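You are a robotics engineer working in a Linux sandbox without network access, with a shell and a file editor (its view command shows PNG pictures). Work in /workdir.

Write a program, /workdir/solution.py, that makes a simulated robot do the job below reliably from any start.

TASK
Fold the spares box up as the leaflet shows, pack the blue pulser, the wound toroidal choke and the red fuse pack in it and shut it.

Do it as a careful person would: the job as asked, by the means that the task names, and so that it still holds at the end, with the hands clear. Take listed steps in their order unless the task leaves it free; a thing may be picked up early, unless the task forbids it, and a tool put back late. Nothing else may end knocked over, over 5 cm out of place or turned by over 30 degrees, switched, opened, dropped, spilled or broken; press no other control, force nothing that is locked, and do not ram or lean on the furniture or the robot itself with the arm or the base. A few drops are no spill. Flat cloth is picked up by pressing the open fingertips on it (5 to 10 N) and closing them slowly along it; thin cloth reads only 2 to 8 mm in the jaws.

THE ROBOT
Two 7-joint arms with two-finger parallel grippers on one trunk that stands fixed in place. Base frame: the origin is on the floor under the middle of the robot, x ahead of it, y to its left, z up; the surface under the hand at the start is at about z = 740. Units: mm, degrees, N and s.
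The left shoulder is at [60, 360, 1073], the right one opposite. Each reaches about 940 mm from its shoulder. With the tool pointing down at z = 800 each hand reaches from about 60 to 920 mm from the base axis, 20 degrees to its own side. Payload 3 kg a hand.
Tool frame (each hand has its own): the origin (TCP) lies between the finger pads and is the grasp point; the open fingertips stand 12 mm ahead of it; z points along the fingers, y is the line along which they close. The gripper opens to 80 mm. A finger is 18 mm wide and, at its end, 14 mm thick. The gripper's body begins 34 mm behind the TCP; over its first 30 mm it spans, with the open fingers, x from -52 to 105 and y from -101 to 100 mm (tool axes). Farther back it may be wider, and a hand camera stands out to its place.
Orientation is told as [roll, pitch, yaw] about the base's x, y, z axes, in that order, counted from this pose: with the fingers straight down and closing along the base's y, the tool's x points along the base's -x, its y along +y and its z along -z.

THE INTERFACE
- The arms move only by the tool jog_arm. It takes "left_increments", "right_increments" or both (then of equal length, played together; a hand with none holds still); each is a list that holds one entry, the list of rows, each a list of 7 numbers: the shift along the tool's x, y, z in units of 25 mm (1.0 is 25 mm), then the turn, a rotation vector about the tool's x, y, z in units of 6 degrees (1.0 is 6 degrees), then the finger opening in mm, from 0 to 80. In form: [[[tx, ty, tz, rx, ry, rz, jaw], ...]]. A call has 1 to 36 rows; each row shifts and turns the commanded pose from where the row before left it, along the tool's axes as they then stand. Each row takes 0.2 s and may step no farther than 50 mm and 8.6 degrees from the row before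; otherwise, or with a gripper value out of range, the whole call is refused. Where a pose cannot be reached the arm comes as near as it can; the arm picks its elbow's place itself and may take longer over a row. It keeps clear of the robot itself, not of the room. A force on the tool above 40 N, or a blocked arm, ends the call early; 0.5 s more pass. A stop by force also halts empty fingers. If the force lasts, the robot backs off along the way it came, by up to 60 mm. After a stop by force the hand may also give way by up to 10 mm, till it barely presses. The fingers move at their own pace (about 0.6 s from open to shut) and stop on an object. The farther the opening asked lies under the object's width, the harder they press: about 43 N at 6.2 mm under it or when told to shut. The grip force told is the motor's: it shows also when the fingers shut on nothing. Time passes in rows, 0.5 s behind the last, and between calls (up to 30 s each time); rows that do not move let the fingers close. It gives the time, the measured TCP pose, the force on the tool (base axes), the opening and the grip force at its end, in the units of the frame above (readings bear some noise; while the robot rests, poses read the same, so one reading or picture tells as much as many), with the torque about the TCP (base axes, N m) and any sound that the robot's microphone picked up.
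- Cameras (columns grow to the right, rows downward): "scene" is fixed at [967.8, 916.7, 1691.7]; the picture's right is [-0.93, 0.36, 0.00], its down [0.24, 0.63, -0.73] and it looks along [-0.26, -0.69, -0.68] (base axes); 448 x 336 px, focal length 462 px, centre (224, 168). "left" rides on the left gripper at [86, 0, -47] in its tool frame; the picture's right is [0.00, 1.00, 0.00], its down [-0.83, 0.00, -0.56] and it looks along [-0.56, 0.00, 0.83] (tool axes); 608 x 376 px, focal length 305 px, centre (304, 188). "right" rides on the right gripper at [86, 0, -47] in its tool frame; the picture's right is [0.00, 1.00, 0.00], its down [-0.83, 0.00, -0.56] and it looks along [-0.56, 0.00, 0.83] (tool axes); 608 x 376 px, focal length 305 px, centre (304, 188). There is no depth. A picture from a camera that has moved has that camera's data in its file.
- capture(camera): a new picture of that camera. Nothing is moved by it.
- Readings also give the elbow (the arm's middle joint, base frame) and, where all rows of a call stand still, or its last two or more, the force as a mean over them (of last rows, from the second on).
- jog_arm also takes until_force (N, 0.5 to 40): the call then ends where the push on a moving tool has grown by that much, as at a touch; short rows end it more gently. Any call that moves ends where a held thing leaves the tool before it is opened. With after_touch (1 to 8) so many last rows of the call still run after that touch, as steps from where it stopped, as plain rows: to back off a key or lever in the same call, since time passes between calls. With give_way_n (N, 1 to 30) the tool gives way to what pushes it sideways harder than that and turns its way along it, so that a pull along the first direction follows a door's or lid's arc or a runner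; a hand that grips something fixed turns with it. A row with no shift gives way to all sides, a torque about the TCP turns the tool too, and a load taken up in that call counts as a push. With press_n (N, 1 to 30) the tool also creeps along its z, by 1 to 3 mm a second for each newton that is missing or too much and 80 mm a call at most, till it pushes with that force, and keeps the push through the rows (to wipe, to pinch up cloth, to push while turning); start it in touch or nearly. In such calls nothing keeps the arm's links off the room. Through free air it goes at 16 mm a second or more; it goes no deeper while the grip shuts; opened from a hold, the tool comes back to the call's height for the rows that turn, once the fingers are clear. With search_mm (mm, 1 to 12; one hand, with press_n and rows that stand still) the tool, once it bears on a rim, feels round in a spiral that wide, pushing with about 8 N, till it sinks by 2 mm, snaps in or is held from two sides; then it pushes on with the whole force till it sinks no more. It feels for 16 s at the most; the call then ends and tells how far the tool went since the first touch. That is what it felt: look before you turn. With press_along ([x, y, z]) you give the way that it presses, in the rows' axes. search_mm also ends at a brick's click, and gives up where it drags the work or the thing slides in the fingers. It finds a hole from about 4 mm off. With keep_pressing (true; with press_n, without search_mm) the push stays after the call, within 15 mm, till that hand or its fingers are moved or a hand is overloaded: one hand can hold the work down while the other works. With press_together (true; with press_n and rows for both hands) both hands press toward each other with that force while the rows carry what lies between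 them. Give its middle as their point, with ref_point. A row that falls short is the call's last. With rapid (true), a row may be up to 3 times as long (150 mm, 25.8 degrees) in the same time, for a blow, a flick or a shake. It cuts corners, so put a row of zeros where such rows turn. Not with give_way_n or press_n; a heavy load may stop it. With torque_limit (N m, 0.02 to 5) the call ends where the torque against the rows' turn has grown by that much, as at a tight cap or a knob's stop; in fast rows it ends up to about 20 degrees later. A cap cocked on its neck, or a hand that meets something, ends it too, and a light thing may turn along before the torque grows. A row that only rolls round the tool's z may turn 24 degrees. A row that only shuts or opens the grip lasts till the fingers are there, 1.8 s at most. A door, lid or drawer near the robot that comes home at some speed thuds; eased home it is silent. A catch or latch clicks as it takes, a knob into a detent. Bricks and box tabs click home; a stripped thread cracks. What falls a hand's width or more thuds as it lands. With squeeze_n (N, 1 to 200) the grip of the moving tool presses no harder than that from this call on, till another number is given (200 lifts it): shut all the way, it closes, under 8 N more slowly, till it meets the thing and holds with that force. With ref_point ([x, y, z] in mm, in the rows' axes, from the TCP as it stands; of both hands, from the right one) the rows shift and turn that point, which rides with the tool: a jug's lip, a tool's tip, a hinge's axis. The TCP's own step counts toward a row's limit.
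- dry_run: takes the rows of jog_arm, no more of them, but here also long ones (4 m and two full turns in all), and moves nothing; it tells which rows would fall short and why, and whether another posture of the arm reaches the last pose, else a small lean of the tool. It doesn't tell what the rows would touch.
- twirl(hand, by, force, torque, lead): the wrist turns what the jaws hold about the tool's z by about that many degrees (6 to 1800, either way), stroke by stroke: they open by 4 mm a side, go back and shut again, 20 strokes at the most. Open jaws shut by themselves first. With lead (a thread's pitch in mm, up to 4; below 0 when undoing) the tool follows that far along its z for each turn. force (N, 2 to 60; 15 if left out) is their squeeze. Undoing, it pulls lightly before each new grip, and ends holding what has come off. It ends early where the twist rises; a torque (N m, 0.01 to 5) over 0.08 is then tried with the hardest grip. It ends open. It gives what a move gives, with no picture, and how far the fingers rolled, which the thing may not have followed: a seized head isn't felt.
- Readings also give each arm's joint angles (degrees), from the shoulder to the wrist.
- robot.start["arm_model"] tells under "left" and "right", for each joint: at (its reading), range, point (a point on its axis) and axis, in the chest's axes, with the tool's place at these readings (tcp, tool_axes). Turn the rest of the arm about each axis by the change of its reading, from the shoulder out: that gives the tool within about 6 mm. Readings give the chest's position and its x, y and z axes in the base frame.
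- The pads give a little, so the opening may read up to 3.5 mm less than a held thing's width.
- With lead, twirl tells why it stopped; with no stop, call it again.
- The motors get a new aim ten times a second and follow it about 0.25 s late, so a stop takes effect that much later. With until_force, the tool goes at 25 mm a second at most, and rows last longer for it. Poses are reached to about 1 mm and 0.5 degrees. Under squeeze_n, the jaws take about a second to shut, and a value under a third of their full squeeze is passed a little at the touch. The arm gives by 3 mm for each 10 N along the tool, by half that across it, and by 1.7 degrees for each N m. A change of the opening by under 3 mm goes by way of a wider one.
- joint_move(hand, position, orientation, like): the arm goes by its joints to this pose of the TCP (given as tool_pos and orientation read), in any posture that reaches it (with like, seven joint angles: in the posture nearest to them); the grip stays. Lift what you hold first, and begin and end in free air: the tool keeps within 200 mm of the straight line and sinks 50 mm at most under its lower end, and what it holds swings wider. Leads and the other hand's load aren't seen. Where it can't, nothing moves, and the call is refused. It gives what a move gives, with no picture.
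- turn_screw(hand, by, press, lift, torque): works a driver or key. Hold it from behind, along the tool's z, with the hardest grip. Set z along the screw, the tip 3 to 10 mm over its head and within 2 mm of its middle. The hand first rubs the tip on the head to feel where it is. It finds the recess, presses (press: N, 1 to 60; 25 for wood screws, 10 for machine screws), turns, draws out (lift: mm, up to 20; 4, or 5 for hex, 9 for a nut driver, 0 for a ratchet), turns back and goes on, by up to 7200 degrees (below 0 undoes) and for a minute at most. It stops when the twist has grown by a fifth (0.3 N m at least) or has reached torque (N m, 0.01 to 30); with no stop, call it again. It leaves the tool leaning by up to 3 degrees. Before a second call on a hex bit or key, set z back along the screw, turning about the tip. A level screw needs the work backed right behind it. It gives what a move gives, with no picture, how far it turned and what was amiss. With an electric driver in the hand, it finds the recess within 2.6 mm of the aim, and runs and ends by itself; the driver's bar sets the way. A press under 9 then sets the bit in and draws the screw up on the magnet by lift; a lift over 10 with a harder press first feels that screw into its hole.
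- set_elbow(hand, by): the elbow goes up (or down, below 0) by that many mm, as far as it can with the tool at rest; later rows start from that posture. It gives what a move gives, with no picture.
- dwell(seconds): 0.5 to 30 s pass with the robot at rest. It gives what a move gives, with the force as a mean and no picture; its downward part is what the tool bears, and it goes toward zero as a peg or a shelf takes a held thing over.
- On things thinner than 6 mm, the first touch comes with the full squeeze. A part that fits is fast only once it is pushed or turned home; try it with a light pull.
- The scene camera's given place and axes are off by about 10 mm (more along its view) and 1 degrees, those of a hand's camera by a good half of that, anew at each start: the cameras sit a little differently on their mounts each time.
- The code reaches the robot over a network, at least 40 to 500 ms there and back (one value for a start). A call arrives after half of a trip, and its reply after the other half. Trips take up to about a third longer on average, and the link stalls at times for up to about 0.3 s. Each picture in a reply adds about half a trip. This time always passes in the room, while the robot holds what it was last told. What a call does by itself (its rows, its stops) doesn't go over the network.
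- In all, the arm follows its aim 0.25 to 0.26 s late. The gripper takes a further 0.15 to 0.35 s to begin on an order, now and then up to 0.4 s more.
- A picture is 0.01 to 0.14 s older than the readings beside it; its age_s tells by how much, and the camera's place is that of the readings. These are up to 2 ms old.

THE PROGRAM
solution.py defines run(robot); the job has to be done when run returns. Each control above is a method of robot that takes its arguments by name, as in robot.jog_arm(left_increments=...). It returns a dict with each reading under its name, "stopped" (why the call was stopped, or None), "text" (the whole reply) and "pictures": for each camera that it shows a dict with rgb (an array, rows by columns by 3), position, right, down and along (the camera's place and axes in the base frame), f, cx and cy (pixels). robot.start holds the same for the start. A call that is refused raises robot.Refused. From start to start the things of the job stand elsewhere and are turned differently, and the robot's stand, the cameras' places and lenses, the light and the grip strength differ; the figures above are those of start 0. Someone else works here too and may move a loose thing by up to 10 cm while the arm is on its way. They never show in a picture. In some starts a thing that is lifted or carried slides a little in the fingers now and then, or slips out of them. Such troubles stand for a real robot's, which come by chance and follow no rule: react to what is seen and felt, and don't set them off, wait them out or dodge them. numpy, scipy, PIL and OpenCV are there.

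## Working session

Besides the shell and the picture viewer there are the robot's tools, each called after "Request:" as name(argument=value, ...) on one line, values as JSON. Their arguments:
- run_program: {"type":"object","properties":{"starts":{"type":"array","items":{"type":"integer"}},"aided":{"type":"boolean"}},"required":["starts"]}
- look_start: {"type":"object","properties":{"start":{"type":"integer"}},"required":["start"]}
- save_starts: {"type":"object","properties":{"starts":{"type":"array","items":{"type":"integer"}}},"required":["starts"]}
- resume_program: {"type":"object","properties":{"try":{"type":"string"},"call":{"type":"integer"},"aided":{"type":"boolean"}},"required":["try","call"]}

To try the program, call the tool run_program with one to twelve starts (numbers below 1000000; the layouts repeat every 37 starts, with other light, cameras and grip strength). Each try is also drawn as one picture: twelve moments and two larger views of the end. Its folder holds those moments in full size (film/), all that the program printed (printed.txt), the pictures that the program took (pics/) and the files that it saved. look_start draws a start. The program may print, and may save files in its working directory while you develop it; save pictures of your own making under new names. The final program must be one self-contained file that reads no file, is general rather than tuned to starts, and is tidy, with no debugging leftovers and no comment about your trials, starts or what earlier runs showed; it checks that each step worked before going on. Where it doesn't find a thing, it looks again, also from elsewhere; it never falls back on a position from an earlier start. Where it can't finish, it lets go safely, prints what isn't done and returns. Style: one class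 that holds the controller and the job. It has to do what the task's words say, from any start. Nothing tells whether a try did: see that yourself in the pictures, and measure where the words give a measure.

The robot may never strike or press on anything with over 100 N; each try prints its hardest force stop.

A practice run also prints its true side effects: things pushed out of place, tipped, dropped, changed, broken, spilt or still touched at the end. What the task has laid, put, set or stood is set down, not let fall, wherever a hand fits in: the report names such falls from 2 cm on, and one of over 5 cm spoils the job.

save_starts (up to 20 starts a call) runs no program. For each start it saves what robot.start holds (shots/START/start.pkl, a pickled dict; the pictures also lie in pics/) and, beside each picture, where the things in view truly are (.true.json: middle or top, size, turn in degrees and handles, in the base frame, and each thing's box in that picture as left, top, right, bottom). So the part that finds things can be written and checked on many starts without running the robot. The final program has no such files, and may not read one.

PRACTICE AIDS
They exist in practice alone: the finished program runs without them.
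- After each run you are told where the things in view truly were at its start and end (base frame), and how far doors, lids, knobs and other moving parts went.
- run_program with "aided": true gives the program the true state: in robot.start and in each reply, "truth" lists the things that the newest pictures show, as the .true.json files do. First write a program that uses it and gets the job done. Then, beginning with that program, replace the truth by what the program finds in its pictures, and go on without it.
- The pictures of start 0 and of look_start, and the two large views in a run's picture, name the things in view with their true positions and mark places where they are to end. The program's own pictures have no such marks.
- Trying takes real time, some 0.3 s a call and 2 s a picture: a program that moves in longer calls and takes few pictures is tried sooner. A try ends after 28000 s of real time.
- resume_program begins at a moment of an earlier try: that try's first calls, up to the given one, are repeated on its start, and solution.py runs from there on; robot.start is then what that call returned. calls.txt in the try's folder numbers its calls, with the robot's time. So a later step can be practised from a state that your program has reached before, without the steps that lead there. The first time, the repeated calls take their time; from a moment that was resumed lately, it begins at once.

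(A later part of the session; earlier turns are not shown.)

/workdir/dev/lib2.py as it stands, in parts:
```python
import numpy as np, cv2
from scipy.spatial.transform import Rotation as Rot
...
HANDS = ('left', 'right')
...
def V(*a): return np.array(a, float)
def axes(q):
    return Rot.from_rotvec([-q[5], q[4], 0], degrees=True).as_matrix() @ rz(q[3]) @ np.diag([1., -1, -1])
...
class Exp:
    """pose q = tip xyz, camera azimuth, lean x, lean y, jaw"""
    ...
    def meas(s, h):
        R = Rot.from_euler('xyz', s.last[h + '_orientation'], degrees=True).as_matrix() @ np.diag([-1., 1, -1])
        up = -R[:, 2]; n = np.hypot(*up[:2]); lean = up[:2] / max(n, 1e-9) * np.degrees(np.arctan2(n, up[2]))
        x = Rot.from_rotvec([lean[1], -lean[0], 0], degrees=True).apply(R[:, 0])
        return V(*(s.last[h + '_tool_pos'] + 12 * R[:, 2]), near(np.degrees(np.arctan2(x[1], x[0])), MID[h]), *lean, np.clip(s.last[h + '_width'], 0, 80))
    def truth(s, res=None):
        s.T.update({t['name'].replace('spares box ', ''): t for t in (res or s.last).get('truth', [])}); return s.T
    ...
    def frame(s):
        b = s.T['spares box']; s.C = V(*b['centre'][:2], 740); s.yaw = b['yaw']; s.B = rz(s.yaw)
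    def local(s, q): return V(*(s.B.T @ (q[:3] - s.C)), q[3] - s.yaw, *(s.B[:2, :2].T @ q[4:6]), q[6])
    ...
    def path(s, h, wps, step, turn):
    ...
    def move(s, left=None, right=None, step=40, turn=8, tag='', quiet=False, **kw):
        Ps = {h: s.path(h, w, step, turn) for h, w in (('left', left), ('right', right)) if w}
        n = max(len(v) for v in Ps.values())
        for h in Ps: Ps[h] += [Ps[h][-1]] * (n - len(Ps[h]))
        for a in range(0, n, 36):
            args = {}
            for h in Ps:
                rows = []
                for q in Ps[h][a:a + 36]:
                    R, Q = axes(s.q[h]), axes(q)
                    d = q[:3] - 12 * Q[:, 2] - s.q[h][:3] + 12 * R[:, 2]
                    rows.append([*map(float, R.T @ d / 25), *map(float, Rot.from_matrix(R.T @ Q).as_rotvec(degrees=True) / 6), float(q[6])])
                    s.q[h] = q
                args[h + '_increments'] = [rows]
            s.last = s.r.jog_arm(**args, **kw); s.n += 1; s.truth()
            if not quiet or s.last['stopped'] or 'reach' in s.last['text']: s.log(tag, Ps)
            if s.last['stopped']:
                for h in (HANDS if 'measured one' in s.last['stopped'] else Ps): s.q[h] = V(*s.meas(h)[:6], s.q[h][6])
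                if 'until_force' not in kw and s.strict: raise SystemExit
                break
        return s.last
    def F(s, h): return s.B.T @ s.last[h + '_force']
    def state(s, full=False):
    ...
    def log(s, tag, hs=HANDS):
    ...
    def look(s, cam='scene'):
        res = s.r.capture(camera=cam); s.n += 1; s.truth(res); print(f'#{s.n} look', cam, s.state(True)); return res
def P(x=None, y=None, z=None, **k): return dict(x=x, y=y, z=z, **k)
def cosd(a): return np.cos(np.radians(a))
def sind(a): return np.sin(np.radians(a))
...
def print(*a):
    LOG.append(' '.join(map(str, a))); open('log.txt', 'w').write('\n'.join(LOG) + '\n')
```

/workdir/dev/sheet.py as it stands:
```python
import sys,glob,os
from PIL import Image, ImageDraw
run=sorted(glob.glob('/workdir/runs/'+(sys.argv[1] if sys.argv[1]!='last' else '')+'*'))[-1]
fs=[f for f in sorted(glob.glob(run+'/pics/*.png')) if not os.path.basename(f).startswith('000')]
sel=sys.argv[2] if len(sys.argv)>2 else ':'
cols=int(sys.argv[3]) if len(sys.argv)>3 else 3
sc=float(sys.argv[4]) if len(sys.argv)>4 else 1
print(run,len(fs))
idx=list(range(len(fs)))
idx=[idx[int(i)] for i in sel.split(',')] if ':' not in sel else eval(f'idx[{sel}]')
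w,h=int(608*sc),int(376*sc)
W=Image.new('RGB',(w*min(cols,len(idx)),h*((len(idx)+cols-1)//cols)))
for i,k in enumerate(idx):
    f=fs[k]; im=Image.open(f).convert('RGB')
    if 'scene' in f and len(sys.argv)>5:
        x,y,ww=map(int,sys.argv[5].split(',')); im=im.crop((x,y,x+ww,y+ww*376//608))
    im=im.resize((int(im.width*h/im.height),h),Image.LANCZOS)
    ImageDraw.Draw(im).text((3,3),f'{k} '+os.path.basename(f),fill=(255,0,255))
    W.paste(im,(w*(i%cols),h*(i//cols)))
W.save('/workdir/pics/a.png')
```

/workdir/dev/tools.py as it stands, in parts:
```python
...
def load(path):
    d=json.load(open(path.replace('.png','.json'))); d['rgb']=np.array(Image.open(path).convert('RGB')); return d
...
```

```bash
cd /workdir && python3 - <<'E'
s=open('dev/lib2.py').read()
a=s.index("        for a in range(0, n, 36):"); b=s.index("    def F(s, h)")
s=s[:a]+'''        stops = 0; shown = list(Ps)
        while Ps and len(next(iter(Ps.values()))):
            args = {}; before = dict(s.q)
            for h in Ps:
                rows = []
                for q in Ps[h][:36]:
                    R, Q = axes(s.q[h]), axes(q)
                    d = q[:3] - 12 * Q[:, 2] - s.q[h][:3] + 12 * R[:, 2]
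                    rows.append([*map(float, R.T @ d / 25), *map(float, Rot.from_matrix(R.T @ Q).as_rotvec(degrees=True) / 6), float(q[6])])
                    s.q[h] = q
                args[h + '_increments'] = [rows]
            s.last = s.r.jog_arm(**args, **kw); s.n += 1; s.truth(); st = s.last['stopped']
            if not quiet or st or 'reach' in s.last['text']: s.log(tag, shown)
            if st:
                for h in (HANDS if 'measured one' in st else Ps): s.q[h] = V(*s.meas(h)[:6], s.q[h][6])
                if 'until_force' in kw: break
                stops += 1; m = re.search(r'row (\\d+)', st)
                if stops > 2: raise SystemExit
                k = int(m.group(1)) if m else len(rows)
                rest = {h: ([before[h]] + Ps[h])[max(0, k - 2):] for h in Ps}; n = len(next(iter(rest.values())))
                for h in HANDS: rest.setdefault(h, [before[h]] * n)
                Ps = {h: [s.q[h] + (rest[h][0] - s.q[h]) * i / 4 for i in (1, 2, 3)] + rest[h] for h in HANDS}
            else: Ps = {h: Ps[h][36:] for h in Ps}
        return s.last
'''+s[b:]
s=s.replace("import numpy as np, cv2","import numpy as np, cv2, re").replace("l[:170]","l[:32] if 'passed its limit' in l else l[:170]")
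open('dev/lib2.py','w').write(s)
E
cat > dev/e9.py <<'E'
H = {-1: 'left', 1: 'right'}
def sides(c):
    def mv(s, w, **k): return c.move(**{H[s]: w}, **k)
    c.move(left=[P(-170, 0, 250), P(az=180, j=50)], right=[P(120, 0, 250, az=0, j=50)])
    r = 48.3
    for s in (-1, 1):
        c.move(**{H[-s]: [P(z=60, n=2), P(-s * 25, 0, 60, lx=-s * 10, n=4), P(z=10, n=3), P(z=5, n=3), P(z=-2, n=4)],
                  H[s]: [P(z=60, n=2), P(s * 143, 0, 60, lx=0, n=4), P(z=8, n=3), P(z=3, n=3), P(z=.5, n=4)]})
        def arc(a, d, h=0): return P(s * (90.5 + (r - d) * cosd(a)), 0, .5 + (r - d) * sind(a) - h)
        for k in range(3):
            mv(s, [dict(arc(0, 5), n=5)] + [arc(a, 5) for a in (10, 20, 30, 40)] + [arc(a, 5, (a - 40) / 4) for a in (50, 60, 70, 75, 75, 75)])
            ok = s * c.F(H[s])[0] > 1.5
            mv(s, [P(s * 143, 0, 24, n=4)])
            if ok: break
            mv(s, [P(z=6, n=2), P(z=3, n=2), P(z=.5, n=4)])
    c.move(left=[P(z=4, n=2), P(z=60, n=2), P(-142, 40, 60, lx=0, n=4)], right=[P(142, -40, 25, n=4)])
    c.frame()
    def both(pts, **k): c.move(**{H[s]: [P(s * x, -s * 30, z, lx=s * t, j=30, n=n) for x, z, t, n in pts] for s in (-1, 1)}, **k)
    both([(138, 12, 0, 3), (125, 14, 5, 2), (112, 24, 10, 2), (95, 30, 15, 2)])
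    both([(75, 34, 15, 3), (60, 31, 15, 3)])
    both([(52, 24, 15, 3), (50, 21, 15, 3), (50, 21, 15, 22)])
    c.look()
    both([(57, 35, 15, 2), (80, 42, 15, 2), (110, 45, 10, 2), (125, 90, 0, 3)])
    c.look('left')
def ear(c, h, sx, sy):
    """ear at the corner (sx, sy); the inner finger sweeps it"""
    w = 44
    def at(a, r, z, w=w, **k):
        x = 81.5 - r * sind(a) + 7 + w / 2
        return P(sx * x, sy * (75.7 + r * cosd(a)), z, j=w, **k)
    mv = lambda ws, **k: c.move(**{h: ws}, **k)
    mv([P(z=70, n=2), at(-55, 42, 70, w=0, az=sy * 90, lx=0, ly=0, n=3), at(-55, 42, 26, w=0, n=3)])
    mv([at(a, 42, 26) for a in (-35, -15, 5, 25, 45, 65)])
    mv([at(a, 40, 22) for a in (80, 95, 110)])
    y = sy * (75.7 - 42)
    mv([P(sx * (83 - 22), y, 18, j=44, n=2)])
    mv([P(sx * (83 - 13), y, 18, j=26, n=3), P(n=22)])
    c.look(h)
    mv([P(sx * (83 - 22), y, 22, j=44, n=2)] + [at(a, 40, 26) for a in (100, 80, 60, 45)] + [P(z=70, n=2)])
def run(robot):
    c = Exp(robot, (505.3, -14.2), -90.4)
    sides(c)
    c.move(left=[P(-130, 100, 110), P(0, 150, 110, az=90, lx=0, ly=10, j=60)], right=[P(130, -100, 110), P(0, -130, 110, az=-90, lx=0, ly=0)])
    c.frame()
    c.move(left=[P(0, 145, 10, n=4), P(z=5, n=3), P(z=-1, n=4)])
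    for sx in (-1, 1): ear(c, 'right', sx, -1)
    c.move(left=[P(z=5, n=2), P(z=70, n=2)], right=[P(0, -150, 70, ly=-10, j=60, n=3), P(z=10, n=3), P(z=5, n=3), P(z=-1, n=4)])
    c.frame()
    for sx in (-1, 1): ear(c, 'left', sx, 1)
    c.move(left=[P(0, 150, 150, ly=0)], right=[P(z=5, n=2), P(z=150, ly=0, n=4)])
    c.look('left'); c.look('right'); c.look()
E
cat dev/lib2.py dev/e9.py > solution.py
```

```text
(no output)
```

Request:
run_program(starts=[4], aided=true)

```text
start 4: the program ran to its end; ended at 116 s after 52 calls; force stops 0; side effects: none; picture: runs/019_start4/film.png
truly, at the start (base frame, mm): spares box middle [505.0, -14.0, 741.0], turned -90.0 degrees; blue pulser middle [556.0, -195.0, 750.0], turned -71.0 degrees; spares box inside top [507.0, -14.0, 743.0], turned -90.0 degrees; wound toroidal choke middle [652.0, -195.0, 750.0], turned 15.0 degrees; red fuse pack middle [365.0, -227.0, 750.0], turned -136.0 degrees; leaflet middle [515.0, -393.0, 873.0], turned 176.0 degrees; spares box left side middle [506.0, 92.0, 741.0], turned to 0.0 degrees (shut 90.0, open 0.0); spares box front wall middle [402.0, -13.0, 741.0], turned to -0.0 degrees (shut 90.0, open 0.0); spares box left front ear middle [401.0, 92.0, 741.0], turned to -0.0 degrees (shut 90.0, open 0.0); spares box wall top middle [375.0, -13.0, 741.0], turned to -0.0 degrees (shut 90.0, open 0.0); spares box back wall middle [609.0, -15.0, 741.0], turned to -0.0 degrees (shut 90.0, open 0.0); spares box left back ear middle [609.0, 91.0, 741.0], turned to 0.0 degrees (shut 90.0, open 0.0); spares box inner wall middle [348.0, -13.0, 741.0], turned to 0.0 degrees (shut 90.0, open 0.0); spares box right side middle [505.0, -120.0, 741.0], turned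 to 0.0 degrees (shut 90.0, open 0.0); spares box right front ear middle [400.0, -119.0, 741.0], turned to -0.0 degrees (shut 90.0, open 0.0); spares box right back ear middle [607.0, -120.0, 741.0], turned to 0.0 degrees (shut 90.0, open 0.0)
truly, at the end (base frame, mm): spares box middle [492.0, -114.0, 742.0], turned -82.0 degrees; blue pulser middle [555.0, -216.0, 750.0], turned -82.0 degrees; spares box inside top [494.0, -114.0, 743.0], turned -82.0 degrees; wound toroidal choke middle [645.0, -217.0, 750.0], turned -8.0 degrees; red fuse pack middle [368.0, -246.0, 750.0], turned -158.0 degrees; spares box left back ear middle [582.0, -18.0, 765.0], turned to 1.6 degrees (shut 90.0, open 0.0); spares box left lid wing middle [681.0, 9.0, 742.0], turned to 0.1 degrees (shut 90.0, open 0.0); spares box lid middle [691.0, -86.0, 741.0], turned to 0.0 degrees (shut 90.0, open 0.0); spares box back wall middle [594.0, -100.0, 742.0], turned to -0.1 degrees (shut 90.0, open 0.0); spares box left front ear middle [376.0, -42.0, 765.0], turned to -8.9 degrees (shut 90.0, open 0.0); spares box lid flap middle [784.0, -73.0, 742.0], turned to 0.0 degrees (shut 90.0, open 0.0); spares box right back ear middle [606.0, -190.0, 764.0], turned to -10.6 degrees (shut 90.0, open 0.0); spares box right lid wing middle [708.0, -180.0, 742.0], turned to 0.3 degrees (shut 90.0, open 0.0); spares box left side middle [480.0, -31.0, 766.0], turned to 84.8 degrees (shut 90.0, open 0.0); spares box inner wall middle [336.0, -136.0, 742.0], turned to -0.0 degrees (shut 90.0, open 0.0); spares box wall top middle [362.0, -133.0, 742.0], turned to -0.0 degrees (shut 90.0, open 0.0)
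truly, parts that move: spares box left side turns from 90 (shut) to 0 (open) degrees: 0 at the start, 0 to 146.9 on the way, 84.8 at the end; spares box front wall turns from 90 (shut) to 0 (open) degrees: -0 at the start, -0 to 0.1 on the way, 0 at the end; spares box left front ear turns from 90 (shut) to 0 (open) degrees: -0 at the start, -24.3 to -0 on the way, -8.9 at the end; spares box wall top turns from 90 (shut) to 0 (open) degrees: -0 at the start, -0 to -0 on the way, -0 at the end; spares box back wall turns from 90 (shut) to 0 (open) degrees: -0 at the start, -0.1 to 1.3 on the way, -0.1 at the end; spares box left back ear turns from 90 (shut) to 0 (open) degrees: 0 at the start, -24.7 to 5.9 on the way, 1.6 at the end; spares box inner wall turns from 90 (shut) to 0 (open) degrees: 0 at the start, 0 to 0 on the way, -0 at the end; spares box right side turns from 90 (shut) to 0 (open) degrees: 0 at the start, 0 to 147.7 on the way, 79.4 at the end
```

```bash
cd /workdir && dev/L; python3 dev/sheet.py last : 3 .7
```

```text
#1 t4 L[-169.4 0.2 250.1] F[0 0 0] w50 R[120.9 0.2 250.7] F[-1 1 0] w50 | box=[0 0 1]-90t0
#2 t8 L[-143.3 -0.2 1.3] F[-1 0 0] w50 R[24.3 0.8 4.8] F[4 -3 12] w50 | box=[-1 1 1]-90t0
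#3 t12 L[-102. -1. 32.1] F[-1 2 -1] w50 | box=[2 3 1]-90t0 LS=13
#4 t14 L[-143. -1.4 24.] F[1 0 0] w50 | 
#5 t16 L[-143.7 0.3 1.1] F[1 0 1] w50 | 
#6 t20 L[-103.8 1.2 34.3] F[-4 0 2] w50 | LS=73
#7 t21 L[-144.2 -0.9 24.3] F[0 0 1] w50 | LS=35
#8 t25 L[-25.3 -0.4 4.4] F[-3 -5 14] w50 R[143.8 0. 2.1] F[0 0 0] w50 | 
#9 t29 R[104.4 1.3 46.3] F[15 -8 30] w50 | box=[-1 5 1]-90t0 RS=70
#10 t30 R[142.4 0.7 26.7] F[0 0 0] w50 | box=[0 5 1]-90t0 RS=33
#11 t33 L[-142.8 39.5 63.1] F[0 1 0] w50 R[141. -40.1 26.3] F[0 1 0] w50 | box=[1 4 1]-90t0
#12 t35 L[-97.1 29.6 31.4] F[-4 -1 0] w30 R[96. -30. 29.6] F[5 0 0] w30 | box=[-1 1 3]-91t1 LS=80 RS=80
#13 t37 L[-62.6 30.2 31.6] F[-4 1 0] w30 R[61. -28.4 31.5] F[4 -1 0] w30 | box=[2 2 1]-92t0 LS=131 RS=135 RF=-1 RB=-1
#14 t44 L[-53.9 30.5 23.5] F[-11 -1 5] w30 R[54. -28.5 24.2] F[9 0 4] w30 | box=[1 2 1]-92t0 LS=147 RS=148 LF=-24 RF=-26 LB=-24 RB=-27
#15 look scene box=[1 2 1]-92t0 LS=147 RS=148 LF=-24 RF=-27 LB=-25 RB=-27
#16 t46 L[-126.6 30.8 91.3] F[0 0 0] w30 R[126.5 -28.7 89.6] F[-1 -1 0] w30 | box=[6 3 2]-92t0 LS=85 RS=80 LF=-9 RF=-10 LB=-9 RB=-10
#17 look left box=[6 3 2]-92t0 LS=85 RS=80 LF=-9 RF=-10 LB=-9 RB=-10
#18 t50 L[-0.5 149.5 111.2] F[0 0 0] w60 R[1.3 -131.7 111.2] F[0 -1 0] w30 | 
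#19 t53 L[-0.6 145.8 4.6] F[-4 -3 10] w60 | box=[1 1 2]-92t0
#20 t55 R[-101.4 -105.3 72.8] F[0 0 0] w0 | // right hand out of reach, approached as far as the arm can: row 6 (row 6: the arm would meet the other arm; short by 22.0 mm and 0.0 degrees)
#21 t57 R[-51.1 -99.8 70.1] F[0 0 0] w44 | 
#22 t58 R[-51.3 -93.4 68.2] F[0 0 0] w44 | // right hand out of reach, approached as far as the arm can: row 1 (row 1: the arm would meet the other arm; short by 6.0 mm and 0.0 degrees)
#23 t59 R[-51.3 -93.5 68.3] F[-1 0 0] w44 | // right hand out of reach, approached as far as the arm can: row 1 (row 1: the arm would meet the other arm; short by 16.0 mm and 0.0 degrees)
#24 t61 R[-51.3 -93.6 68.4] F[0 1 -1] w26 | // right hand out of reach, approached as far as the arm can: row 2 (row 2: the arm would meet the other arm; short by 3.0 mm and 0.0 degrees)
#25 look right box=[1 1 2]-92t0 LS=85 RS=80 LF=-9 RF=-10 LB=-9 RB=-10
#26 t63 R[-64.1 -164.8 119.6] F[1 0 0] w44 | 
#27 t66 R[142.3 -158.8 75.4] F[0 1 0] w0 | 
#28 t68 R[91.3 -152.6 77.5] F[0 0 -1] w44 | 
#29 t69 R[91.6 -120.8 72.3] F[0 0 1] w44 | 
#30 t70 R[80.3 -91.3 68.2] F[-1 0 0] w44 | 
#31 t76 R[89.5 -92.3 68.1] F[0 0 0] w26 | 
#32 look right box=[1 1 2]-92t0 LS=85 RS=80 LF=-9 RF=-10 LB=-9 RB=-10
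#33 t79 R[101. -163.4 121.] F[0 0 0] w44 | 
#34 t82 L[1.9 145. 71.2] F[0 0 0] w60 R[19. -209.6 49.1] F[0 0 0] w60 | 
#35 t85 L[-122.6 99.6 28.2] F[0 -1 -1] w0 | box=[0 0 2]-92t0
#36 t86 L[-73.6 95.1 29.] F[0 1 2] w44 | box=[59 -12 3]-86t1 LS=86 LB=4 BW=1
#37 t88 L[-74.3 64.3 24.1] F[-1 -1 0] w44 | box=[72 -26 1]-81t0 LS=84 RF=-8 LB=2 BW=0
#38 t89 L[-62.2 34.4 19.5] F[-1 1 1] w44 | box=[82 -30 1]-78t0 LS=92 RF=-7 LB=6
#39 t95 L[-70.8 35.1 19.] F[0 0 0] w26 | LS=85 LB=2
#40 look left box=[82 -30 1]-78t0 LS=85 RS=80 LF=-9 RF=-7 LB=2 RB=-10
#41 t97 L[-82. 102.5 72.4] F[0 1 0] w44 | box=[82 -28 1]-78t0
#42 t100 L[125.2 100.2 25.6] F[0 1 0] w0 | 
#43 t102 L[71.2 93.8 27.4] F[0 0 0] w44 | box=[93 -18 2]-82t0 RS=79 RB=-11
#44 t103 L[73.8 62.4 21.5] F[0 0 0] w44 | 
#45 t104 L[62.5 34.6 17.9] F[1 0 0] w44 | 
#46 t110 L[70.8 33.4 18.5] F[0 1 -1] w26 | 
#47 look left box=[93 -18 2]-82t0 LS=85 RS=79 LF=-9 RF=-7 LB=2 RB=-11
#48 t113 L[79.6 105.4 73.] F[-1 -1 -1] w43 | 
#49 t115 L[-0.9 151.4 152.2] F[0 0 0] w43 R[17.7 -212.2 198.] F[0 1 -1] w60 | 
#50 look left box=[93 -18 2]-82t0 LS=85 RS=79 LF=-9 RF=-7 LB=2 RB=-11
#51 look right box=[93 -18 2]-82t0 LS=85 RS=79 LF=-9 RF=-7 LB=2 RB=-11
#52 look scene box=[93 -18 2]-82t0 LS=85 RS=79 LF=-9 RF=-7 LB=2 RB=-11
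/workdir/runs/019_start4 9
```

```bash
cd /workdir && python3 - <<'E'
s=open('dev/lib2.py').read()
s=s.replace("            if st:\n","            if 'out of reach' in s.last['text']:\n                for h in HANDS:\n                    if h + ' hand out of reach' in s.last['text']: s.q[h] = V(*s.meas(h)[:6], s.q[h][6])\n                if s.strict: raise SystemExit\n                break\n            if st:\n")
open('dev/lib2.py','w').write(s)
E
cat > dev/e10.py <<'E'
import pickle
def run(robot):
    c = Exp(robot, (505.3, 30), -90); c.strict = False; rng = np.random.default_rng(0); D = []
    def rec(): D.append({k: v for k, v in c.last.items() if k not in ('truth', 'pictures')}); pickle.dump((robot.start['arm_model'], D), open('d.pkl', 'wb'))
    for i in range(14):
        s = (-1, 1)[i % 2]; A, B = ('left', 'right')[::-s]
        c.move(left=[P(x=-200, z=330, lx=0, ly=0)], right=[P(x=200, z=330, lx=0, ly=0)], quiet=True)
        ya = rng.uniform(60, 200); yb = ya - rng.uniform(200, 330)
        c.move(**{A: [P(y=ya, az=90)], B: [P(y=yb, az=-90)]}, quiet=True)
        c.move(**{A: [P(s * rng.uniform(-30, 60), ya, 60, lx=s * rng.uniform(0, 15), ly=rng.uniform(0, 15))], B: [P(-s * 100, yb, 60 + rng.uniform(0, 70), ly=-rng.uniform(0, 15))]}, quiet=True); rec()
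        for x in (0, 40, 80, 120, 160, 200):
            c.move(**{B: [P(x=s * x, n=3)]}, quiet=True); rec()
            if 'reach' in c.last['text']: break
    c.move(left=[P(x=-200, z=330, lx=0, ly=0)], right=[P(x=200, z=330, lx=0, ly=0)], quiet=True)
    for ly in (0, 15, -15, -30):
        c.move(left=[P(-100, 150, 40, ly=ly)], quiet=True); c.move(left=[P(-100, 500, 40, n=14)], quiet=True); rec()
E
cat dev/lib2.py dev/e10.py > solution.py
```

```text
(no output)
```

Request:
run_program(starts=[4], aided=true)

```text
start 4: the program ran to its end; ended at 66 s after 29 calls; force stops 0; side effects: none; picture: runs/020_start4/film.png
truly, at the start (base frame, mm): spares box middle [505.0, -14.0, 741.0], turned -90.0 degrees; blue pulser middle [556.0, -195.0, 750.0], turned -71.0 degrees; spares box inside top [507.0, -14.0, 743.0], turned -90.0 degrees; wound toroidal choke middle [652.0, -195.0, 750.0], turned 15.0 degrees; red fuse pack middle [365.0, -227.0, 750.0], turned -136.0 degrees; leaflet middle [515.0, -393.0, 873.0], turned 176.0 degrees; spares box left side middle [506.0, 92.0, 741.0], turned to 0.0 degrees (shut 90.0, open 0.0); spares box front wall middle [402.0, -13.0, 741.0], turned to -0.0 degrees (shut 90.0, open 0.0); spares box left front ear middle [401.0, 92.0, 741.0], turned to -0.0 degrees (shut 90.0, open 0.0); spares box wall top middle [375.0, -13.0, 741.0], turned to -0.0 degrees (shut 90.0, open 0.0); spares box back wall middle [609.0, -15.0, 741.0], turned to -0.0 degrees (shut 90.0, open 0.0); spares box left back ear middle [609.0, 91.0, 741.0], turned to 0.0 degrees (shut 90.0, open 0.0); spares box inner wall middle [348.0, -13.0, 741.0], turned to 0.0 degrees (shut 90.0, open 0.0); spares box right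 side middle [505.0, -120.0, 741.0], turned to 0.0 degrees (shut 90.0, open 0.0); spares box right front ear middle [400.0, -119.0, 741.0], turned to -0.0 degrees (shut 90.0, open 0.0); spares box right back ear middle [607.0, -120.0, 741.0], turned to 0.0 degrees (shut 90.0, open 0.0)
truly, at the end (base frame, mm): spares box middle [505.0, -14.0, 741.0], turned -90.0 degrees; blue pulser middle [556.0, -195.0, 750.0], turned -71.0 degrees; spares box inside top [507.0, -14.0, 743.0], turned -90.0 degrees; wound toroidal choke middle [652.0, -195.0, 750.0], turned 15.0 degrees; red fuse pack middle [365.0, -227.0, 750.0], turned -136.0 degrees; spares box inner wall middle [348.0, -13.0, 741.0], turned to 0.0 degrees (shut 90.0, open 0.0); spares box right back ear middle [607.0, -120.0, 741.0], turned to 0.0 degrees (shut 90.0, open 0.0); spares box wall top middle [375.0, -13.0, 741.0], turned to -0.0 degrees (shut 90.0, open 0.0); spares box right side middle [505.0, -120.0, 741.0], turned to 0.0 degrees (shut 90.0, open 0.0); spares box back wall middle [609.0, -15.0, 741.0], turned to -0.0 degrees (shut 90.0, open 0.0); spares box front wall middle [402.0, -13.0, 741.0], turned to -0.0 degrees (shut 90.0, open 0.0); spares box right lid wing middle [709.0, -111.0, 741.0], turned to 0.0 degrees (shut 90.0, open 0.0); spares box right front ear middle [400.0, -119.0, 741.0], turned to -0.0 degrees (shut 90.0, open 0.0); spares box lid middle [707.0, -15.0, 741.0], turned to 0.0 degrees (shut 90.0, open 0.0); spares box left front ear middle [401.0, 92.0, 741.0], turned to -0.0 degrees (shut 90.0, open 0.0); spares box left back ear middle [609.0, 91.0, 741.0], turned to 0.0 degrees (shut 90.0, open 0.0)
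truly, parts that move: spares box left side turns from 90 (shut) to 0 (open) degrees: 0 at the start, 0 to 0 on the way, 0 at the end; spares box front wall turns from 90 (shut) to 0 (open) degrees: -0 at the start, -0 to -0 on the way, -0 at the end; spares box left front ear turns from 90 (shut) to 0 (open) degrees: -0 at the start, -0 to -0 on the way, -0 at the end; spares box wall top turns from 90 (shut) to 0 (open) degrees: -0 at the start, -0 to -0 on the way, -0 at the end; spares box back wall turns from 90 (shut) to 0 (open) degrees: -0 at the start, -0 to -0 on the way, -0 at the end; spares box left back ear turns from 90 (shut) to 0 (open) degrees: 0 at the start, 0 to 0 on the way, 0 at the end; spares box inner wall turns from 90 (shut) to 0 (open) degrees: 0 at the start, 0 to 0 on the way, 0 at the end; spares box right side turns from 90 (shut) to 0 (open) degrees: 0 at the start, 0 to 0 on the way, 0 at the end
```

```bash
cd /workdir && dev/L | cut -c1-60,130-230 | tail -6; cat > dev/kin.py <<'E'
import numpy as np, pickle
from scipy.spatial.transform import Rotation as Rot
np.set_printoptions(precision=0,suppress=True,linewidth=200)
def fk(m,q):
    R=np.eye(3); t=np.array([0,0,1073.]); pts=[]; ax=[]
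    for i in range(7):
        p=np.array(m['point'][i]); a=np.array(m['axis'][i])
        pts.append(R@p+t); ax.append(R@a)
        r=Rot.from_rotvec(a*(q[i]-m['at'][i]),degrees=True).as_matrix()
        t=t+R@(p-r@p); R=R@r
    return np.array(pts),np.array(ax),R@m['tcp']+t,R@np.array(m['tool_axes']).T
def line(m,q,n=20):
    p,a,t,R=fk(m,q)
    k=[p[3],p[4],p[6]-107*R[:,2],p[6]+40*R[:,2]]
    return np.concatenate([np.linspace(u,v,n) for u,v in zip(k,k[1:])]),p
if __name__=='__main__':
    M,D=pickle.load(open('/workdir/runs/020_start4/d.pkl','rb'))
    for d in D:
        if 'reach' not in d['text']: continue
        a,pa=line(M['left'],d['left_joint angles']); b,pb=line(M['right'],d['right_joint angles'])
        dd=np.linalg.norm(a[:,None]-b,axis=2); i,j=np.unravel_index(dd.argmin(),dd.shape)
        def sw(p):
            u=p[4]-p[0]; n=np.cross([0,0,1],u); return (p[3]-p[0])@n/np.linalg.norm(n)
        print('meet' in d['text'],round(dd.min()),i,j,b[j]-a[i],'elbow off plane',round(sw(pa)),round(sw(pb)),'wr',round(np.linalg.norm(pa[4]-pa[0])),np.array(d['left_joint angles']),np.array(d['right_joint angles']))
E
python3 dev/kin.py
```

```text
#7 t16 R[-79.4 -88. 123.5] F[0 0 -1] w80 | box=[44 0 1]-90t0(row 1: the arm would meet the other arm; short by 12.0 mm and 0.0 degrees)
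#12 t29 L[31.7 -108.6 120.8] F[0 0 0] w80 | // left hand outuld meet the other arm; short by 7.0 mm and 0.0 degrees)
#17 t42 R[-11.3 -57.2 90.6] F[1 -1 0] w80 | // right hand ouould meet the other arm; short by 4.0 mm and 0.0 degrees)
#27 t62 L[44.7 -211.1 203.] F[0 0 0] w80 R[124.4 74.1 213.2]// stopped in row 6 (right hand): the arm was blocked; the commanded pose is now the measured one
#28 t64 L[51. -209.5 203.7] F[0 0 0] w80 R[119.7 75.1 211.1] // stopped in row 6 (right hand): the arm was blocked; the commanded pose is now the measured one
#29 t66 L[49.5 -209.4 204.1] F[-2 -1 0] w80 R[122.6 77.3 2104 N // stopped in row 6 (right hand): the arm was blocked; the commanded pose is now the measured one
True 89 7 39 [-49. -41. -62.] elbow off plane -2 22 wr 649 [  30.   51.   -1.   78.    8.   62. -155.] [ 67.  22. -13. 123.  -5.  30.  59.]
True 130 39 11 [  57. -113.   29.] elbow off plane 25 56 wr 406 [ 22.  12.  25. 139. -10.  31.  54.] [  47.   46.  -23.   94.   41.   43. -179.]
True 141 14 39 [ -73. -116.  -33.] elbow off plane -2 40 wr 588 [  24.   41.   -1.   97.   14.   43. -167.] [ 68.  24. -21. 125.  16.  33.  35.]
```

```bash
cd /workdir && cat > dev/st.py <<'E'
H = {-1: 'left', 1: 'right'}; OTHER = {'left': 'right', 'right': 'left'}
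def leftmost(c, p, q):
    a, b = (c.C + c.B @ V(*u, 0) for u in (p, q))
    return 'left' if np.arctan2(a[1], a[0]) > np.arctan2(b[1], b[0]) else 'right'
def station(c, z=90, **to):
    """both hands to new places, passing each other at a distance if they turn"""
    T = {h: c.path(h, [dict(to[h], z=z)], 40, 8)[-1] for h in HANDS}
    W = {h: [P(z=max(z, c.q[h][2] - 740), n=3)] for h in HANDS}
    if max(abs(T[h][3] - c.q[h][3]) for h in HANDS) > 20:
        mid = (T['left'] + T['right'])[:3] / 2; u = V(-mid[1], mid[0], 0); u /= np.linalg.norm(u)
        n = int(max(max(abs(T[h][3] - c.q[h][3]) / 8, np.linalg.norm((T[h] - c.q[h])[:3]) / 35) for h in HANDS)) + 1
        for h, s in (('left', 1), ('right', -1)):
            for q, m in ((c.q[h], 5), (T[h], n)):
                q = q.copy(); q[:3] += u * s * max(0, 140 - s * (q[:3] - mid) @ u); l = c.local(q)
                W[h].append(P(l[0], l[1], max(z, l[2]), az=l[3], lx=0, ly=0, n=m))
    c.move(**{h: W[h] + [dict(to[h], z=z, n=5)] for h in HANDS}, quiet=True)
PRESS = [P(z=10, n=3), P(z=5, n=3), P(z=-2, n=4)]
def sides(c):
    def mv(s, w, **k): return c.move(**{H[s]: w}, **k)
    r = 48.3
    for s in (-1, 1):
        station(c, 60, **{H[-s]: P(-s * 25, 0, az=90 + 90 * s, lx=-s * 10, ly=0, j=50), H[s]: P(s * 143, 0, az=90 - 90 * s, lx=0, ly=0, j=50)})
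        c.move(**{H[-s]: PRESS, H[s]: [P(z=8, n=3), P(z=3, n=3), P(z=0, n=4)]})
        def arc(a, d, h=0): return P(s * (90.5 + (r - d) * cosd(a)), 0, .3 + max(0, (r - d) * sind(a) - h))
        for k in range(3):
            if k == 0: mv(s, [dict(arc(0, 5), n=5)] + [arc(a, 5) for a in (10, 20, 30, 36)])
            else: mv(s, [dict(arc(0, 3), n=4)] + [arc(a, 4, 7) for a in (12, 20, 30, 40, 50)] + [P(x=s * 104, n=3), P(n=2)])
            ok = k and s * c.F(H[s])[0] > 1.5
            mv(s, [P(s * 143, 0, 24, n=3)])
            if ok: break
            mv(s, [P(z=6, n=2), P(z=3, n=2), P(z=.5, n=3)], quiet=True)
    station(c, 60, left=P(-142, 30, lx=0, j=30), right=P(142, -30, lx=0, j=30))
    c.frame()
    def both(pts, **k): c.move(**{H[s]: [P(s * x, -s * 30, z, lx=s * t, j=30, n=n) for x, z, t, n in pts] for s in (-1, 1)}, **k)
    both([(140, 10, 0, 3), (127, 12, 5, 2), (112, 24, 10, 2), (95, 30, 15, 2), (75, 34, 15, 3), (60, 31, 15, 3)])
    both([(52, 24, 15, 3), (49, 20, 15, 3), (49, 20, 15, 22)])
    both([(57, 35, 15, 2), (80, 42, 15, 2), (110, 45, 10, 2), (125, 90, 0, 3)])
def ear(c, sx, sy):
    """ear at the corner (sx, sy); the inner finger sweeps it"""
    def at(a, r, z, w=44, **k):
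        x = 81.5 - r * sind(a) + 7 + w / 2
        return P(sx * x, sy * (75.7 + r * cosd(a)), z, j=w, **k)
    h = leftmost(c, (sx * 70, sy * 100), (-sx * 25, -sy * 165))
    c.frame()
    station(c, 70, **{h: at(-40, 40, 70, w=20, az=sy * 90, lx=0, ly=sy * 12), OTHER[h]: P(-sx * 25, -sy * 115, az=-sy * 90, lx=0, ly=-sy * 15, j=70)})
    c.frame()
    mv = lambda ws, **k: c.move(**{h: ws}, **k)
    c.move(**{h: [at(-40, 40, 26, w=20, n=4)], OTHER[h]: PRESS})
    mv([at(a, 40, 26) for a in (-25, -5, 15, 35, 55, 70)])
    mv([at(a, 40, 22) for a in (85, 100, 115)])
    y = sy * (75.7 - 44)
    mv([P(sx * (84 - 22), y, 18, j=44, n=2)])
    mv([P(sx * (84 - 14), y, 18, j=28, n=3), P(n=22)])
    mv([P(sx * (84 - 22), y, 22, j=44, n=2)] + [at(a, 40, 26) for a in (100, 80, 60, 45)] + [P(z=70, n=2)])
E
cat > dev/e11.py <<'E'
def run(robot):
    c = Exp(robot, (505.3, -14.2), -90.4)
    sides(c)
    for sx, sy in ((-1, -1), (1, -1), (-1, 1), (1, 1)): ear(c, sx, sy)
    station(c, 150, left=P(-25, 115, az=90, lx=0, ly=15, j=70), right=P(0, -194, az=-90, lx=0, ly=0, j=16))
    c.look('left'); c.look('right')
E
cat dev/lib2.py dev/st.py dev/e11.py > solution.py
```

```text
(no output)
```

Request:
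run_program(starts=[4], aided=true)

```text
start 4: the program ran to its end; ended at 161 s after 55 calls; force stops 2, the hardest at 40 N; side effects: none; picture: runs/021_start4/film.png
truly, at the start (base frame, mm): spares box middle [505.0, -14.0, 741.0], turned -90.0 degrees; blue pulser middle [556.0, -195.0, 750.0], turned -71.0 degrees; spares box inside top [507.0, -14.0, 743.0], turned -90.0 degrees; wound toroidal choke middle [652.0, -195.0, 750.0], turned 15.0 degrees; red fuse pack middle [365.0, -227.0, 750.0], turned -136.0 degrees; leaflet middle [515.0, -393.0, 873.0], turned 176.0 degrees; spares box left side middle [506.0, 92.0, 741.0], turned to 0.0 degrees (shut 90.0, open 0.0); spares box front wall middle [402.0, -13.0, 741.0], turned to -0.0 degrees (shut 90.0, open 0.0); spares box left front ear middle [401.0, 92.0, 741.0], turned to -0.0 degrees (shut 90.0, open 0.0); spares box wall top middle [375.0, -13.0, 741.0], turned to -0.0 degrees (shut 90.0, open 0.0); spares box back wall middle [609.0, -15.0, 741.0], turned to -0.0 degrees (shut 90.0, open 0.0); spares box left back ear middle [609.0, 91.0, 741.0], turned to 0.0 degrees (shut 90.0, open 0.0); spares box inner wall middle [348.0, -13.0, 741.0], turned to 0.0 degrees (shut 90.0, open 0.0); spares box right side middle [505.0, -120.0, 741.0], turned to 0.0 degrees (shut 90.0, open 0.0); spares box right front ear middle [400.0, -119.0, 741.0], turned to -0.0 degrees (shut 90.0, open 0.0); spares box right back ear middle [607.0, -120.0, 741.0], turned to 0.0 degrees (shut 90.0, open 0.0)
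truly, at the end (base frame, mm): spares box middle [544.0, -12.0, 742.0], turned -92.0 degrees; blue pulser middle [556.0, -195.0, 750.0], turned -71.0 degrees; spares box inside top [546.0, -12.0, 743.0], turned -92.0 degrees; wound toroidal choke middle [652.0, -195.0, 750.0], turned 15.0 degrees; red fuse pack middle [365.0, -227.0, 750.0], turned -136.0 degrees; spares box left back ear middle [622.0, 42.0, 769.0], turned to 89.8 degrees (shut 90.0, open 0.0); spares box inner wall middle [386.0, -6.0, 743.0], turned to 1.2 degrees (shut 90.0, open 0.0); spares box right back ear middle [618.0, -73.0, 769.0], turned to 89.5 degrees (shut 90.0, open 0.0); spares box back wall middle [647.0, -16.0, 741.0], turned to 0.0 degrees (shut 90.0, open 0.0); spares box wall top middle [413.0, -7.0, 742.0], turned to 1.3 degrees (shut 90.0, open 0.0); spares box front wall middle [441.0, -8.0, 742.0], turned to -0.1 degrees (shut 90.0, open 0.0); spares box lid middle [745.0, -20.0, 741.0], turned to -0.0 degrees (shut 90.0, open 0.0); spares box left front ear middle [473.0, 46.0, 769.0], turned to 95.3 degrees (shut 90.0, open 0.0); spares box right front ear middle [470.0, -65.0, 769.0], turned to 96.7 degrees (shut 90.0, open 0.0); spares box left side middle [547.0, 72.0, 766.0], turned to 83.0 degrees (shut 90.0, open 0.0); spares box left lid wing middle [752.0, 75.0, 742.0], turned to 0.2 degrees (shut 90.0, open 0.0)
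truly, parts that move: spares box left side turns from 90 (shut) to 0 (open) degrees: 0 at the start, 0 to 148.6 on the way, 83 at the end; spares box front wall turns from 90 (shut) to 0 (open) degrees: -0 at the start, -0.9 to 0.6 on the way, -0.1 at the end; spares box left front ear turns from 90 (shut) to 0 (open) degrees: -0 at the start, -28.2 to 165.1 on the way, 95.3 at the end; spares box wall top turns from 90 (shut) to 0 (open) degrees: -0 at the start, -0 to 1.6 on the way, 1.3 at the end; spares box back wall turns from 90 (shut) to 0 (open) degrees: -0 at the start, -0.1 to 3.1 on the way, 0 at the end; spares box left back ear turns from 90 (shut) to 0 (open) degrees: 0 at the start, -28.7 to 155 on the way, 89.8 at the end; spares box inner wall turns from 90 (shut) to 0 (open) degrees: 0 at the start, 0 to 1.3 on the way, 1.2 at the end; spares box right side turns from 90 (shut) to 0 (open) degrees: 0 at the start, 0 to 149.3 on the way, 82.3 at the end
```

```bash
cd /workdir && dev/L; python3 dev/sheet.py last : 2 1
```

```text
#2 t8 L[-143.7 0.3 0.4] F[-1 0 2] w50 R[25. 0.5 4.8] F[2 -2 14] w50 | box=[0 1 1]-90t0
#3 t11 L[-126.7 -0.4 25.2] F[0 -1 0] w50 | box=[1 2 1]-90t0
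#4 t12 L[-143.3 -1. 25.2] F[1 1 0] w50 | 
#6 t17 L[-126.2 1.3 27.3] F[-1 0 -1] w50 | box=[4 3 1]-91t0 LS=10 // stopped in row 11 (right hand): 
#7 t20 L[-104.7 0.6 29.4] F[0 0 0] w50 | box=[2 2 1]-91t0
#8 t21 L[-142.9 -0.8 24.7] F[0 0 0] w50 | 
#10 t27 L[-106.1 0.4 28.6] F[-5 1 4] w50 | box=[3 2 1]-91t0 LS=69
#11 t28 L[-143.7 0.3 23.8] F[0 0 0] w50 | LS=33
#13 t34 L[-25.1 1.5 4.3] F[-1 -4 15] w50 R[142.2 -0.5 0.6] F[-1 -1 2] w50 | box=[2 2 1]-91t0
#14 t36 R[130.7 0.6 24.6] F[13 -1 3] w50 | box=[-1 3 1]-91t0 RS=29
#15 t38 R[142.8 -0.7 23.8] F[0 -1 1] w50 | RS=9
#17 t43 R[104.7 0.4 28.9] F[6 0 5] w50 | box=[-1 4 1]-91t0 RS=73
#18 t45 R[142.8 -0.4 23.4] F[-1 0 0] w50 | RS=35
#20 t52 L[-61.1 31. 31.] F[-5 0 2] w30 R[61.6 -30.8 29.7] F[4 -2 2] w30 | box=[-1 0 1]-92t0 LS=135 RS=134 LF=-1 LB=-1
#21 t58 L[-53.1 32.1 23.7] F[-11 0 5] w30 R[53.8 -29.9 21.6] F[14 0 6] w30 | box=[-1 1 1]-93t0 LS=149 RS=149 LF=-28 RF=-30 LB=-29 RB=-31
#22 t60 L[-124.6 31.2 91.3] F[1 0 0] w30 R[126.8 -31.3 91.3] F[0 0 0] w30 | box=[-5 0 1]-93t0 LS=79 RS=86 LF=-11 RF=-12 LB=-12 RB=-12
#24 t70 L[-123.4 -107.4 27.6] F[0 0 0] w20 R[24.6 115.7 5.1] F[3 -5 13] w70 | box=[1 2 1]-93t0 LS=76 LF=-10 FW=1
#25 t72 L[-74.7 -98.1 27.2] F[-1 1 -1] w44 | box=[23 21 2]-86t0 LS=90 LF=19 LB=-11 FW=0 WT=1 IW=1 // stopped in row 6 (right hand): t
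#26 t73 L[-73. -90.4 24.5] F[-1 -1 0] w44 | box=[23 21 1]-86t0 LF=31
#27 t75 L[-74. -62.1 21.] F[-1 -3 1] w44 | box=[18 25 6]-89t3 LS=87 LF=115 BW=3
#28 t76 L[-62.3 -31.9 18.7] F[0 1 0] w44 | box=[18 25 1]-89t0 LS=84 LF=147 BW=0
#29 t82 L[-69.3 -33.2 18.3] F[0 -1 0] w28 | LS=75 LF=165
#30 t84 L[-84.4 -103.2 71.1] F[0 1 0] w44 | LS=74 LF=96
#32 t95 L[-25.4 115.6 5.2] F[-3 -3 13] w70 R[125.5 -110. 24.8] F[-1 -1 0] w20 | box=[0 0 2]-89t0
#33 t96 R[74.2 -90.3 24.8] F[0 -2 0] w44 | box=[-14 13 2]-93t0 RS=89 RF=59 LB=-9 FW=-1
#34 t98 R[74.7 -59.9 22.3] F[-1 -1 1] w44 | box=[-14 13 1]-93t0 RS=82 RF=142 FW=0
#35 t99 R[64. -31.4 15.9] F[0 0 -1] w44 | RS=80 RF=151
#36 t105 R[71.2 -31.8 17.] F[0 0 0] w29 | RS=77 RF=166
#37 t108 R[80.4 -103.9 71.1] F[1 -1 1] w44 | RF=97
#39 t114 L[-125.7 104.6 26.5] F[0 1 0] w20 R[24.8 -115. 5.1] F[5 -2 20] w70 | box=[1 -1 2]-93t0 LS=73 LF=95
#40 t116 L[-74.5 89. 26.4] F[0 0 0] w44 | LS=91 LB=85 WT=2
#41 t118 L[-74.6 57.7 21.8] F[0 1 1] w44 | LS=84 LB=133
#42 t119 L[-64.3 31.4 18.6] F[0 0 0] w44 | LB=135
#43 t124 L[-72. 31.5 17.4] F[-1 1 0] w28 | box=[0 0 2]-93t0 LB=155
#44 t127 L[-86.4 102.9 69.1] F[0 1 -1] w44 | box=[-1 1 2]-93t0 LS=83 LB=90
#46 t138 L[-26.7 -113.1 5.1] F[-2 -2 19] w70 R[123.7 105.3 27.7] F[0 1 2] w19 | box=[0 0 1]-93t0 RS=76 RB=-8 WT=1
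#47 t140 R[73.9 87. 25.9] F[0 1 0] w45 | box=[0 0 2]-93t0 RS=91 RB=89
#48 t141 R[75.2 56.5 21.9] F[-1 0 0] w44 | RS=85 RB=135
#49 t143 R[62.3 30.9 17.5] F[-2 -1 0] w44 | RS=88 RB=132
#50 t149 R[70.1 31.3 17.2] F[1 0 0] w28 | box=[-1 1 2]-92t0 RS=85 RB=154
#51 t152 R[83.3 102.3 69.8] F[0 0 1] w44 | box=[0 2 2]-92t0 RS=82 RB=90
#54 look left box=[-1 1 2]-92t0 LS=83 RS=82 LF=95 RF=97 LB=90 RB=90 WT=1 IW=1
#55 look right box=[-1 1 2]-92t0 LS=83 RS=82 LF=95 RF=97 LB=90 RB=90 WT=1 IW=1
/workdir/runs/021_start4 2
```

View /workdir/pics/a.png

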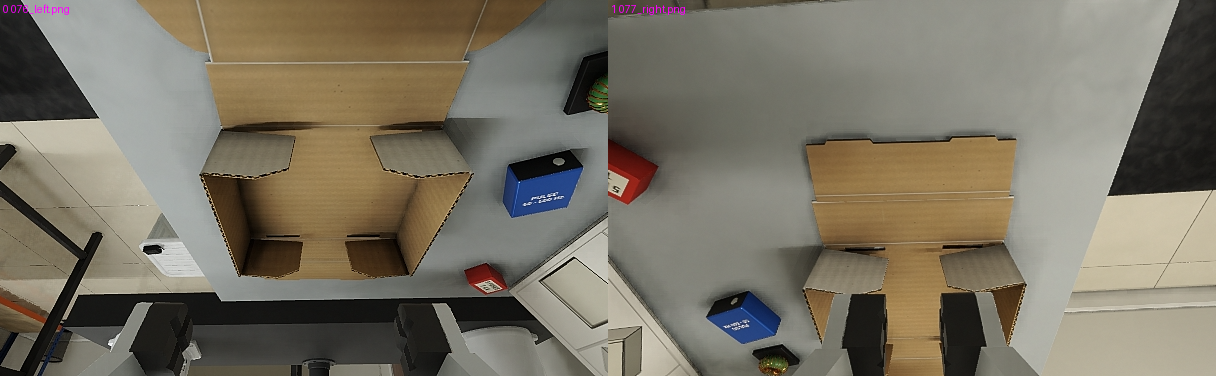

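```bash
cd /workdir && sed -n 22,26p runs/021_start4/calls.txt | cut -c1-150; cat > dev/e12.py <<'E'
def run(robot):
    c = Exp(robot); sx, sy = 1, -1
    def at(a, r, z, w=44, **k):
        x = 81.5 - r * sind(a) + 7 + w / 2
        return P(sx * x, sy * (75.7 + r * cosd(a)), z, j=w, **k)
    for a in range(-30, 75, 10):
        c.move(right=[at(a, 40, 26)]); print(c.F('left'))
        if a in (0, 20): c.look('right')
E
cat dev/lib2.py dev/st.py dev/e12.py > solution.py
```

```text
22 60.4 s jog_arm
23 66.7 s jog_arm
24 69.5 s jog_arm
25 71.5 s jog_arm
26 73.4 s jog_arm
```

Request:
resume_program(try="021_start4", call=32, aided=true)

```text
start 4: the program ran to its end; ended at 106 s after 13 calls; force stops 2, the hardest at 40 N; side effects: kitbox back is still touched; kitbox right front ear is still touched; picture: runs/022_start4/film.png
truly, at the start (base frame, mm): spares box middle [505.0, -14.0, 741.0], turned -90.0 degrees; blue pulser middle [556.0, -195.0, 750.0], turned -71.0 degrees; spares box inside top [507.0, -14.0, 743.0], turned -90.0 degrees; wound toroidal choke middle [652.0, -195.0, 750.0], turned 15.0 degrees; red fuse pack middle [365.0, -227.0, 750.0], turned -136.0 degrees; leaflet middle [515.0, -393.0, 873.0], turned 176.0 degrees; spares box left side middle [506.0, 92.0, 741.0], turned to 0.0 degrees (shut 90.0, open 0.0); spares box front wall middle [402.0, -13.0, 741.0], turned to -0.0 degrees (shut 90.0, open 0.0); spares box left front ear middle [401.0, 92.0, 741.0], turned to -0.0 degrees (shut 90.0, open 0.0); spares box wall top middle [375.0, -13.0, 741.0], turned to -0.0 degrees (shut 90.0, open 0.0); spares box back wall middle [609.0, -15.0, 741.0], turned to -0.0 degrees (shut 90.0, open 0.0);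 spares box left back ear middle [609.0, 91.0, 741.0], turned to 0.0 degrees (shut 90.0, open 0.0); spares box inner wall middle [348.0, -13.0, 741.0], turned to 0.0 degrees (shut 90.0, open 0.0); spares box right side middle [505.0, -120.0, 741.0], turned to 0.0 degrees (shut 90.0, open 0.0); spares box right front ear middle [400.0, -119.0, 741.0], turned to -0.0 degrees (shut 90.0, open 0.0); spares box right back ear middle [607.0, -120.0, 741.0], turned to 0.0 degrees (shut 90.0, open 0.0)
truly, at the end (base frame, mm): spares box middle [547.0, -12.0, 743.0], turned -93.0 degrees; blue pulser middle [556.0, -195.0, 750.0], turned -71.0 degrees; spares box inside top [549.0, -12.0, 745.0], turned -93.0 degrees; wound toroidal choke middle [652.0, -195.0, 750.0], turned 15.0 degrees; red fuse pack middle [365.0, -227.0, 750.0], turned -136.0 degrees; spares box back wall middle [650.0, -18.0, 741.0], turned to 1.2 degrees (shut 90.0, open 0.0); spares box right front ear middle [453.0, -63.0, 767.0], turned to 57.2 degrees (shut 90.0, open 0.0); spares box left back ear middle [655.0, 73.0, 763.0], turned to -8.2 degrees (shut 90.0, open 0.0); spares box lid middle [748.0, -24.0, 742.0], turned to 0.2 degrees (shut 90.0, open 0.0); spares box front wall middle [444.0, -6.0, 744.0], turned to -2.4 degrees (shut 90.0, open 0.0); spares box right side middle [543.0, -92.0, 767.0], turned to 93.6 degrees (shut 90.0, open 0.0); spares box right back ear middle [644.0, -104.0, 765.0], turned to -12.2 degrees (shut 90.0, open 0.0); spares box wall top middle [416.0, -5.0, 744.0], turned to 1.3 degrees (shut 90.0, open 0.0); spares box inner wall middle [389.0, -3.0, 744.0], turned to 1.3 degrees (shut 90.0, open 0.0); spares box left lid wing middle [756.0, 72.0, 742.0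], turned to 0.2 degrees (shut 90.0, open 0.0); spares box left side middle [552.0, 75.0, 767.0], turned to 75.8 degrees (shut 90.0, open 0.0)
truly, parts that move: spares box left side turns from 90 (shut) to 0 (open) degrees: 0 at the start, 0 to 148.6 on the way, 75.8 at the end; spares box front wall turns from 90 (shut) to 0 (open) degrees: -0 at the start, -11.3 to 0.6 on the way, -2.4 at the end; spares box left front ear turns from 90 (shut) to 0 (open) degrees: -0 at the start, -28.2 to 165.1 on the way, 95.7 at the end; spares box wall top turns from 90 (shut) to 0 (open) degrees: -0 at the start, -0 to 4.4 on the way, 1.3 at the end; spares box back wall turns from 90 (shut) to 0 (open) degrees: -0 at the start, -0.1 to 3.1 on the way, 1.2 at the end; spares box left back ear turns from 90 (shut) to 0 (open) degrees: 0 at the start, -28.7 to 0 on the way, -8.2 at the end; spares box inner wall turns from 90 (shut) to 0 (open) degrees: 0 at the start, 0 to 4.3 on the way, 1.3 at the end; spares box right side turns from 90 (shut) to 0 (open) degrees: 0 at the start, 0 to 149.3 on the way, 93.6 at the end
```

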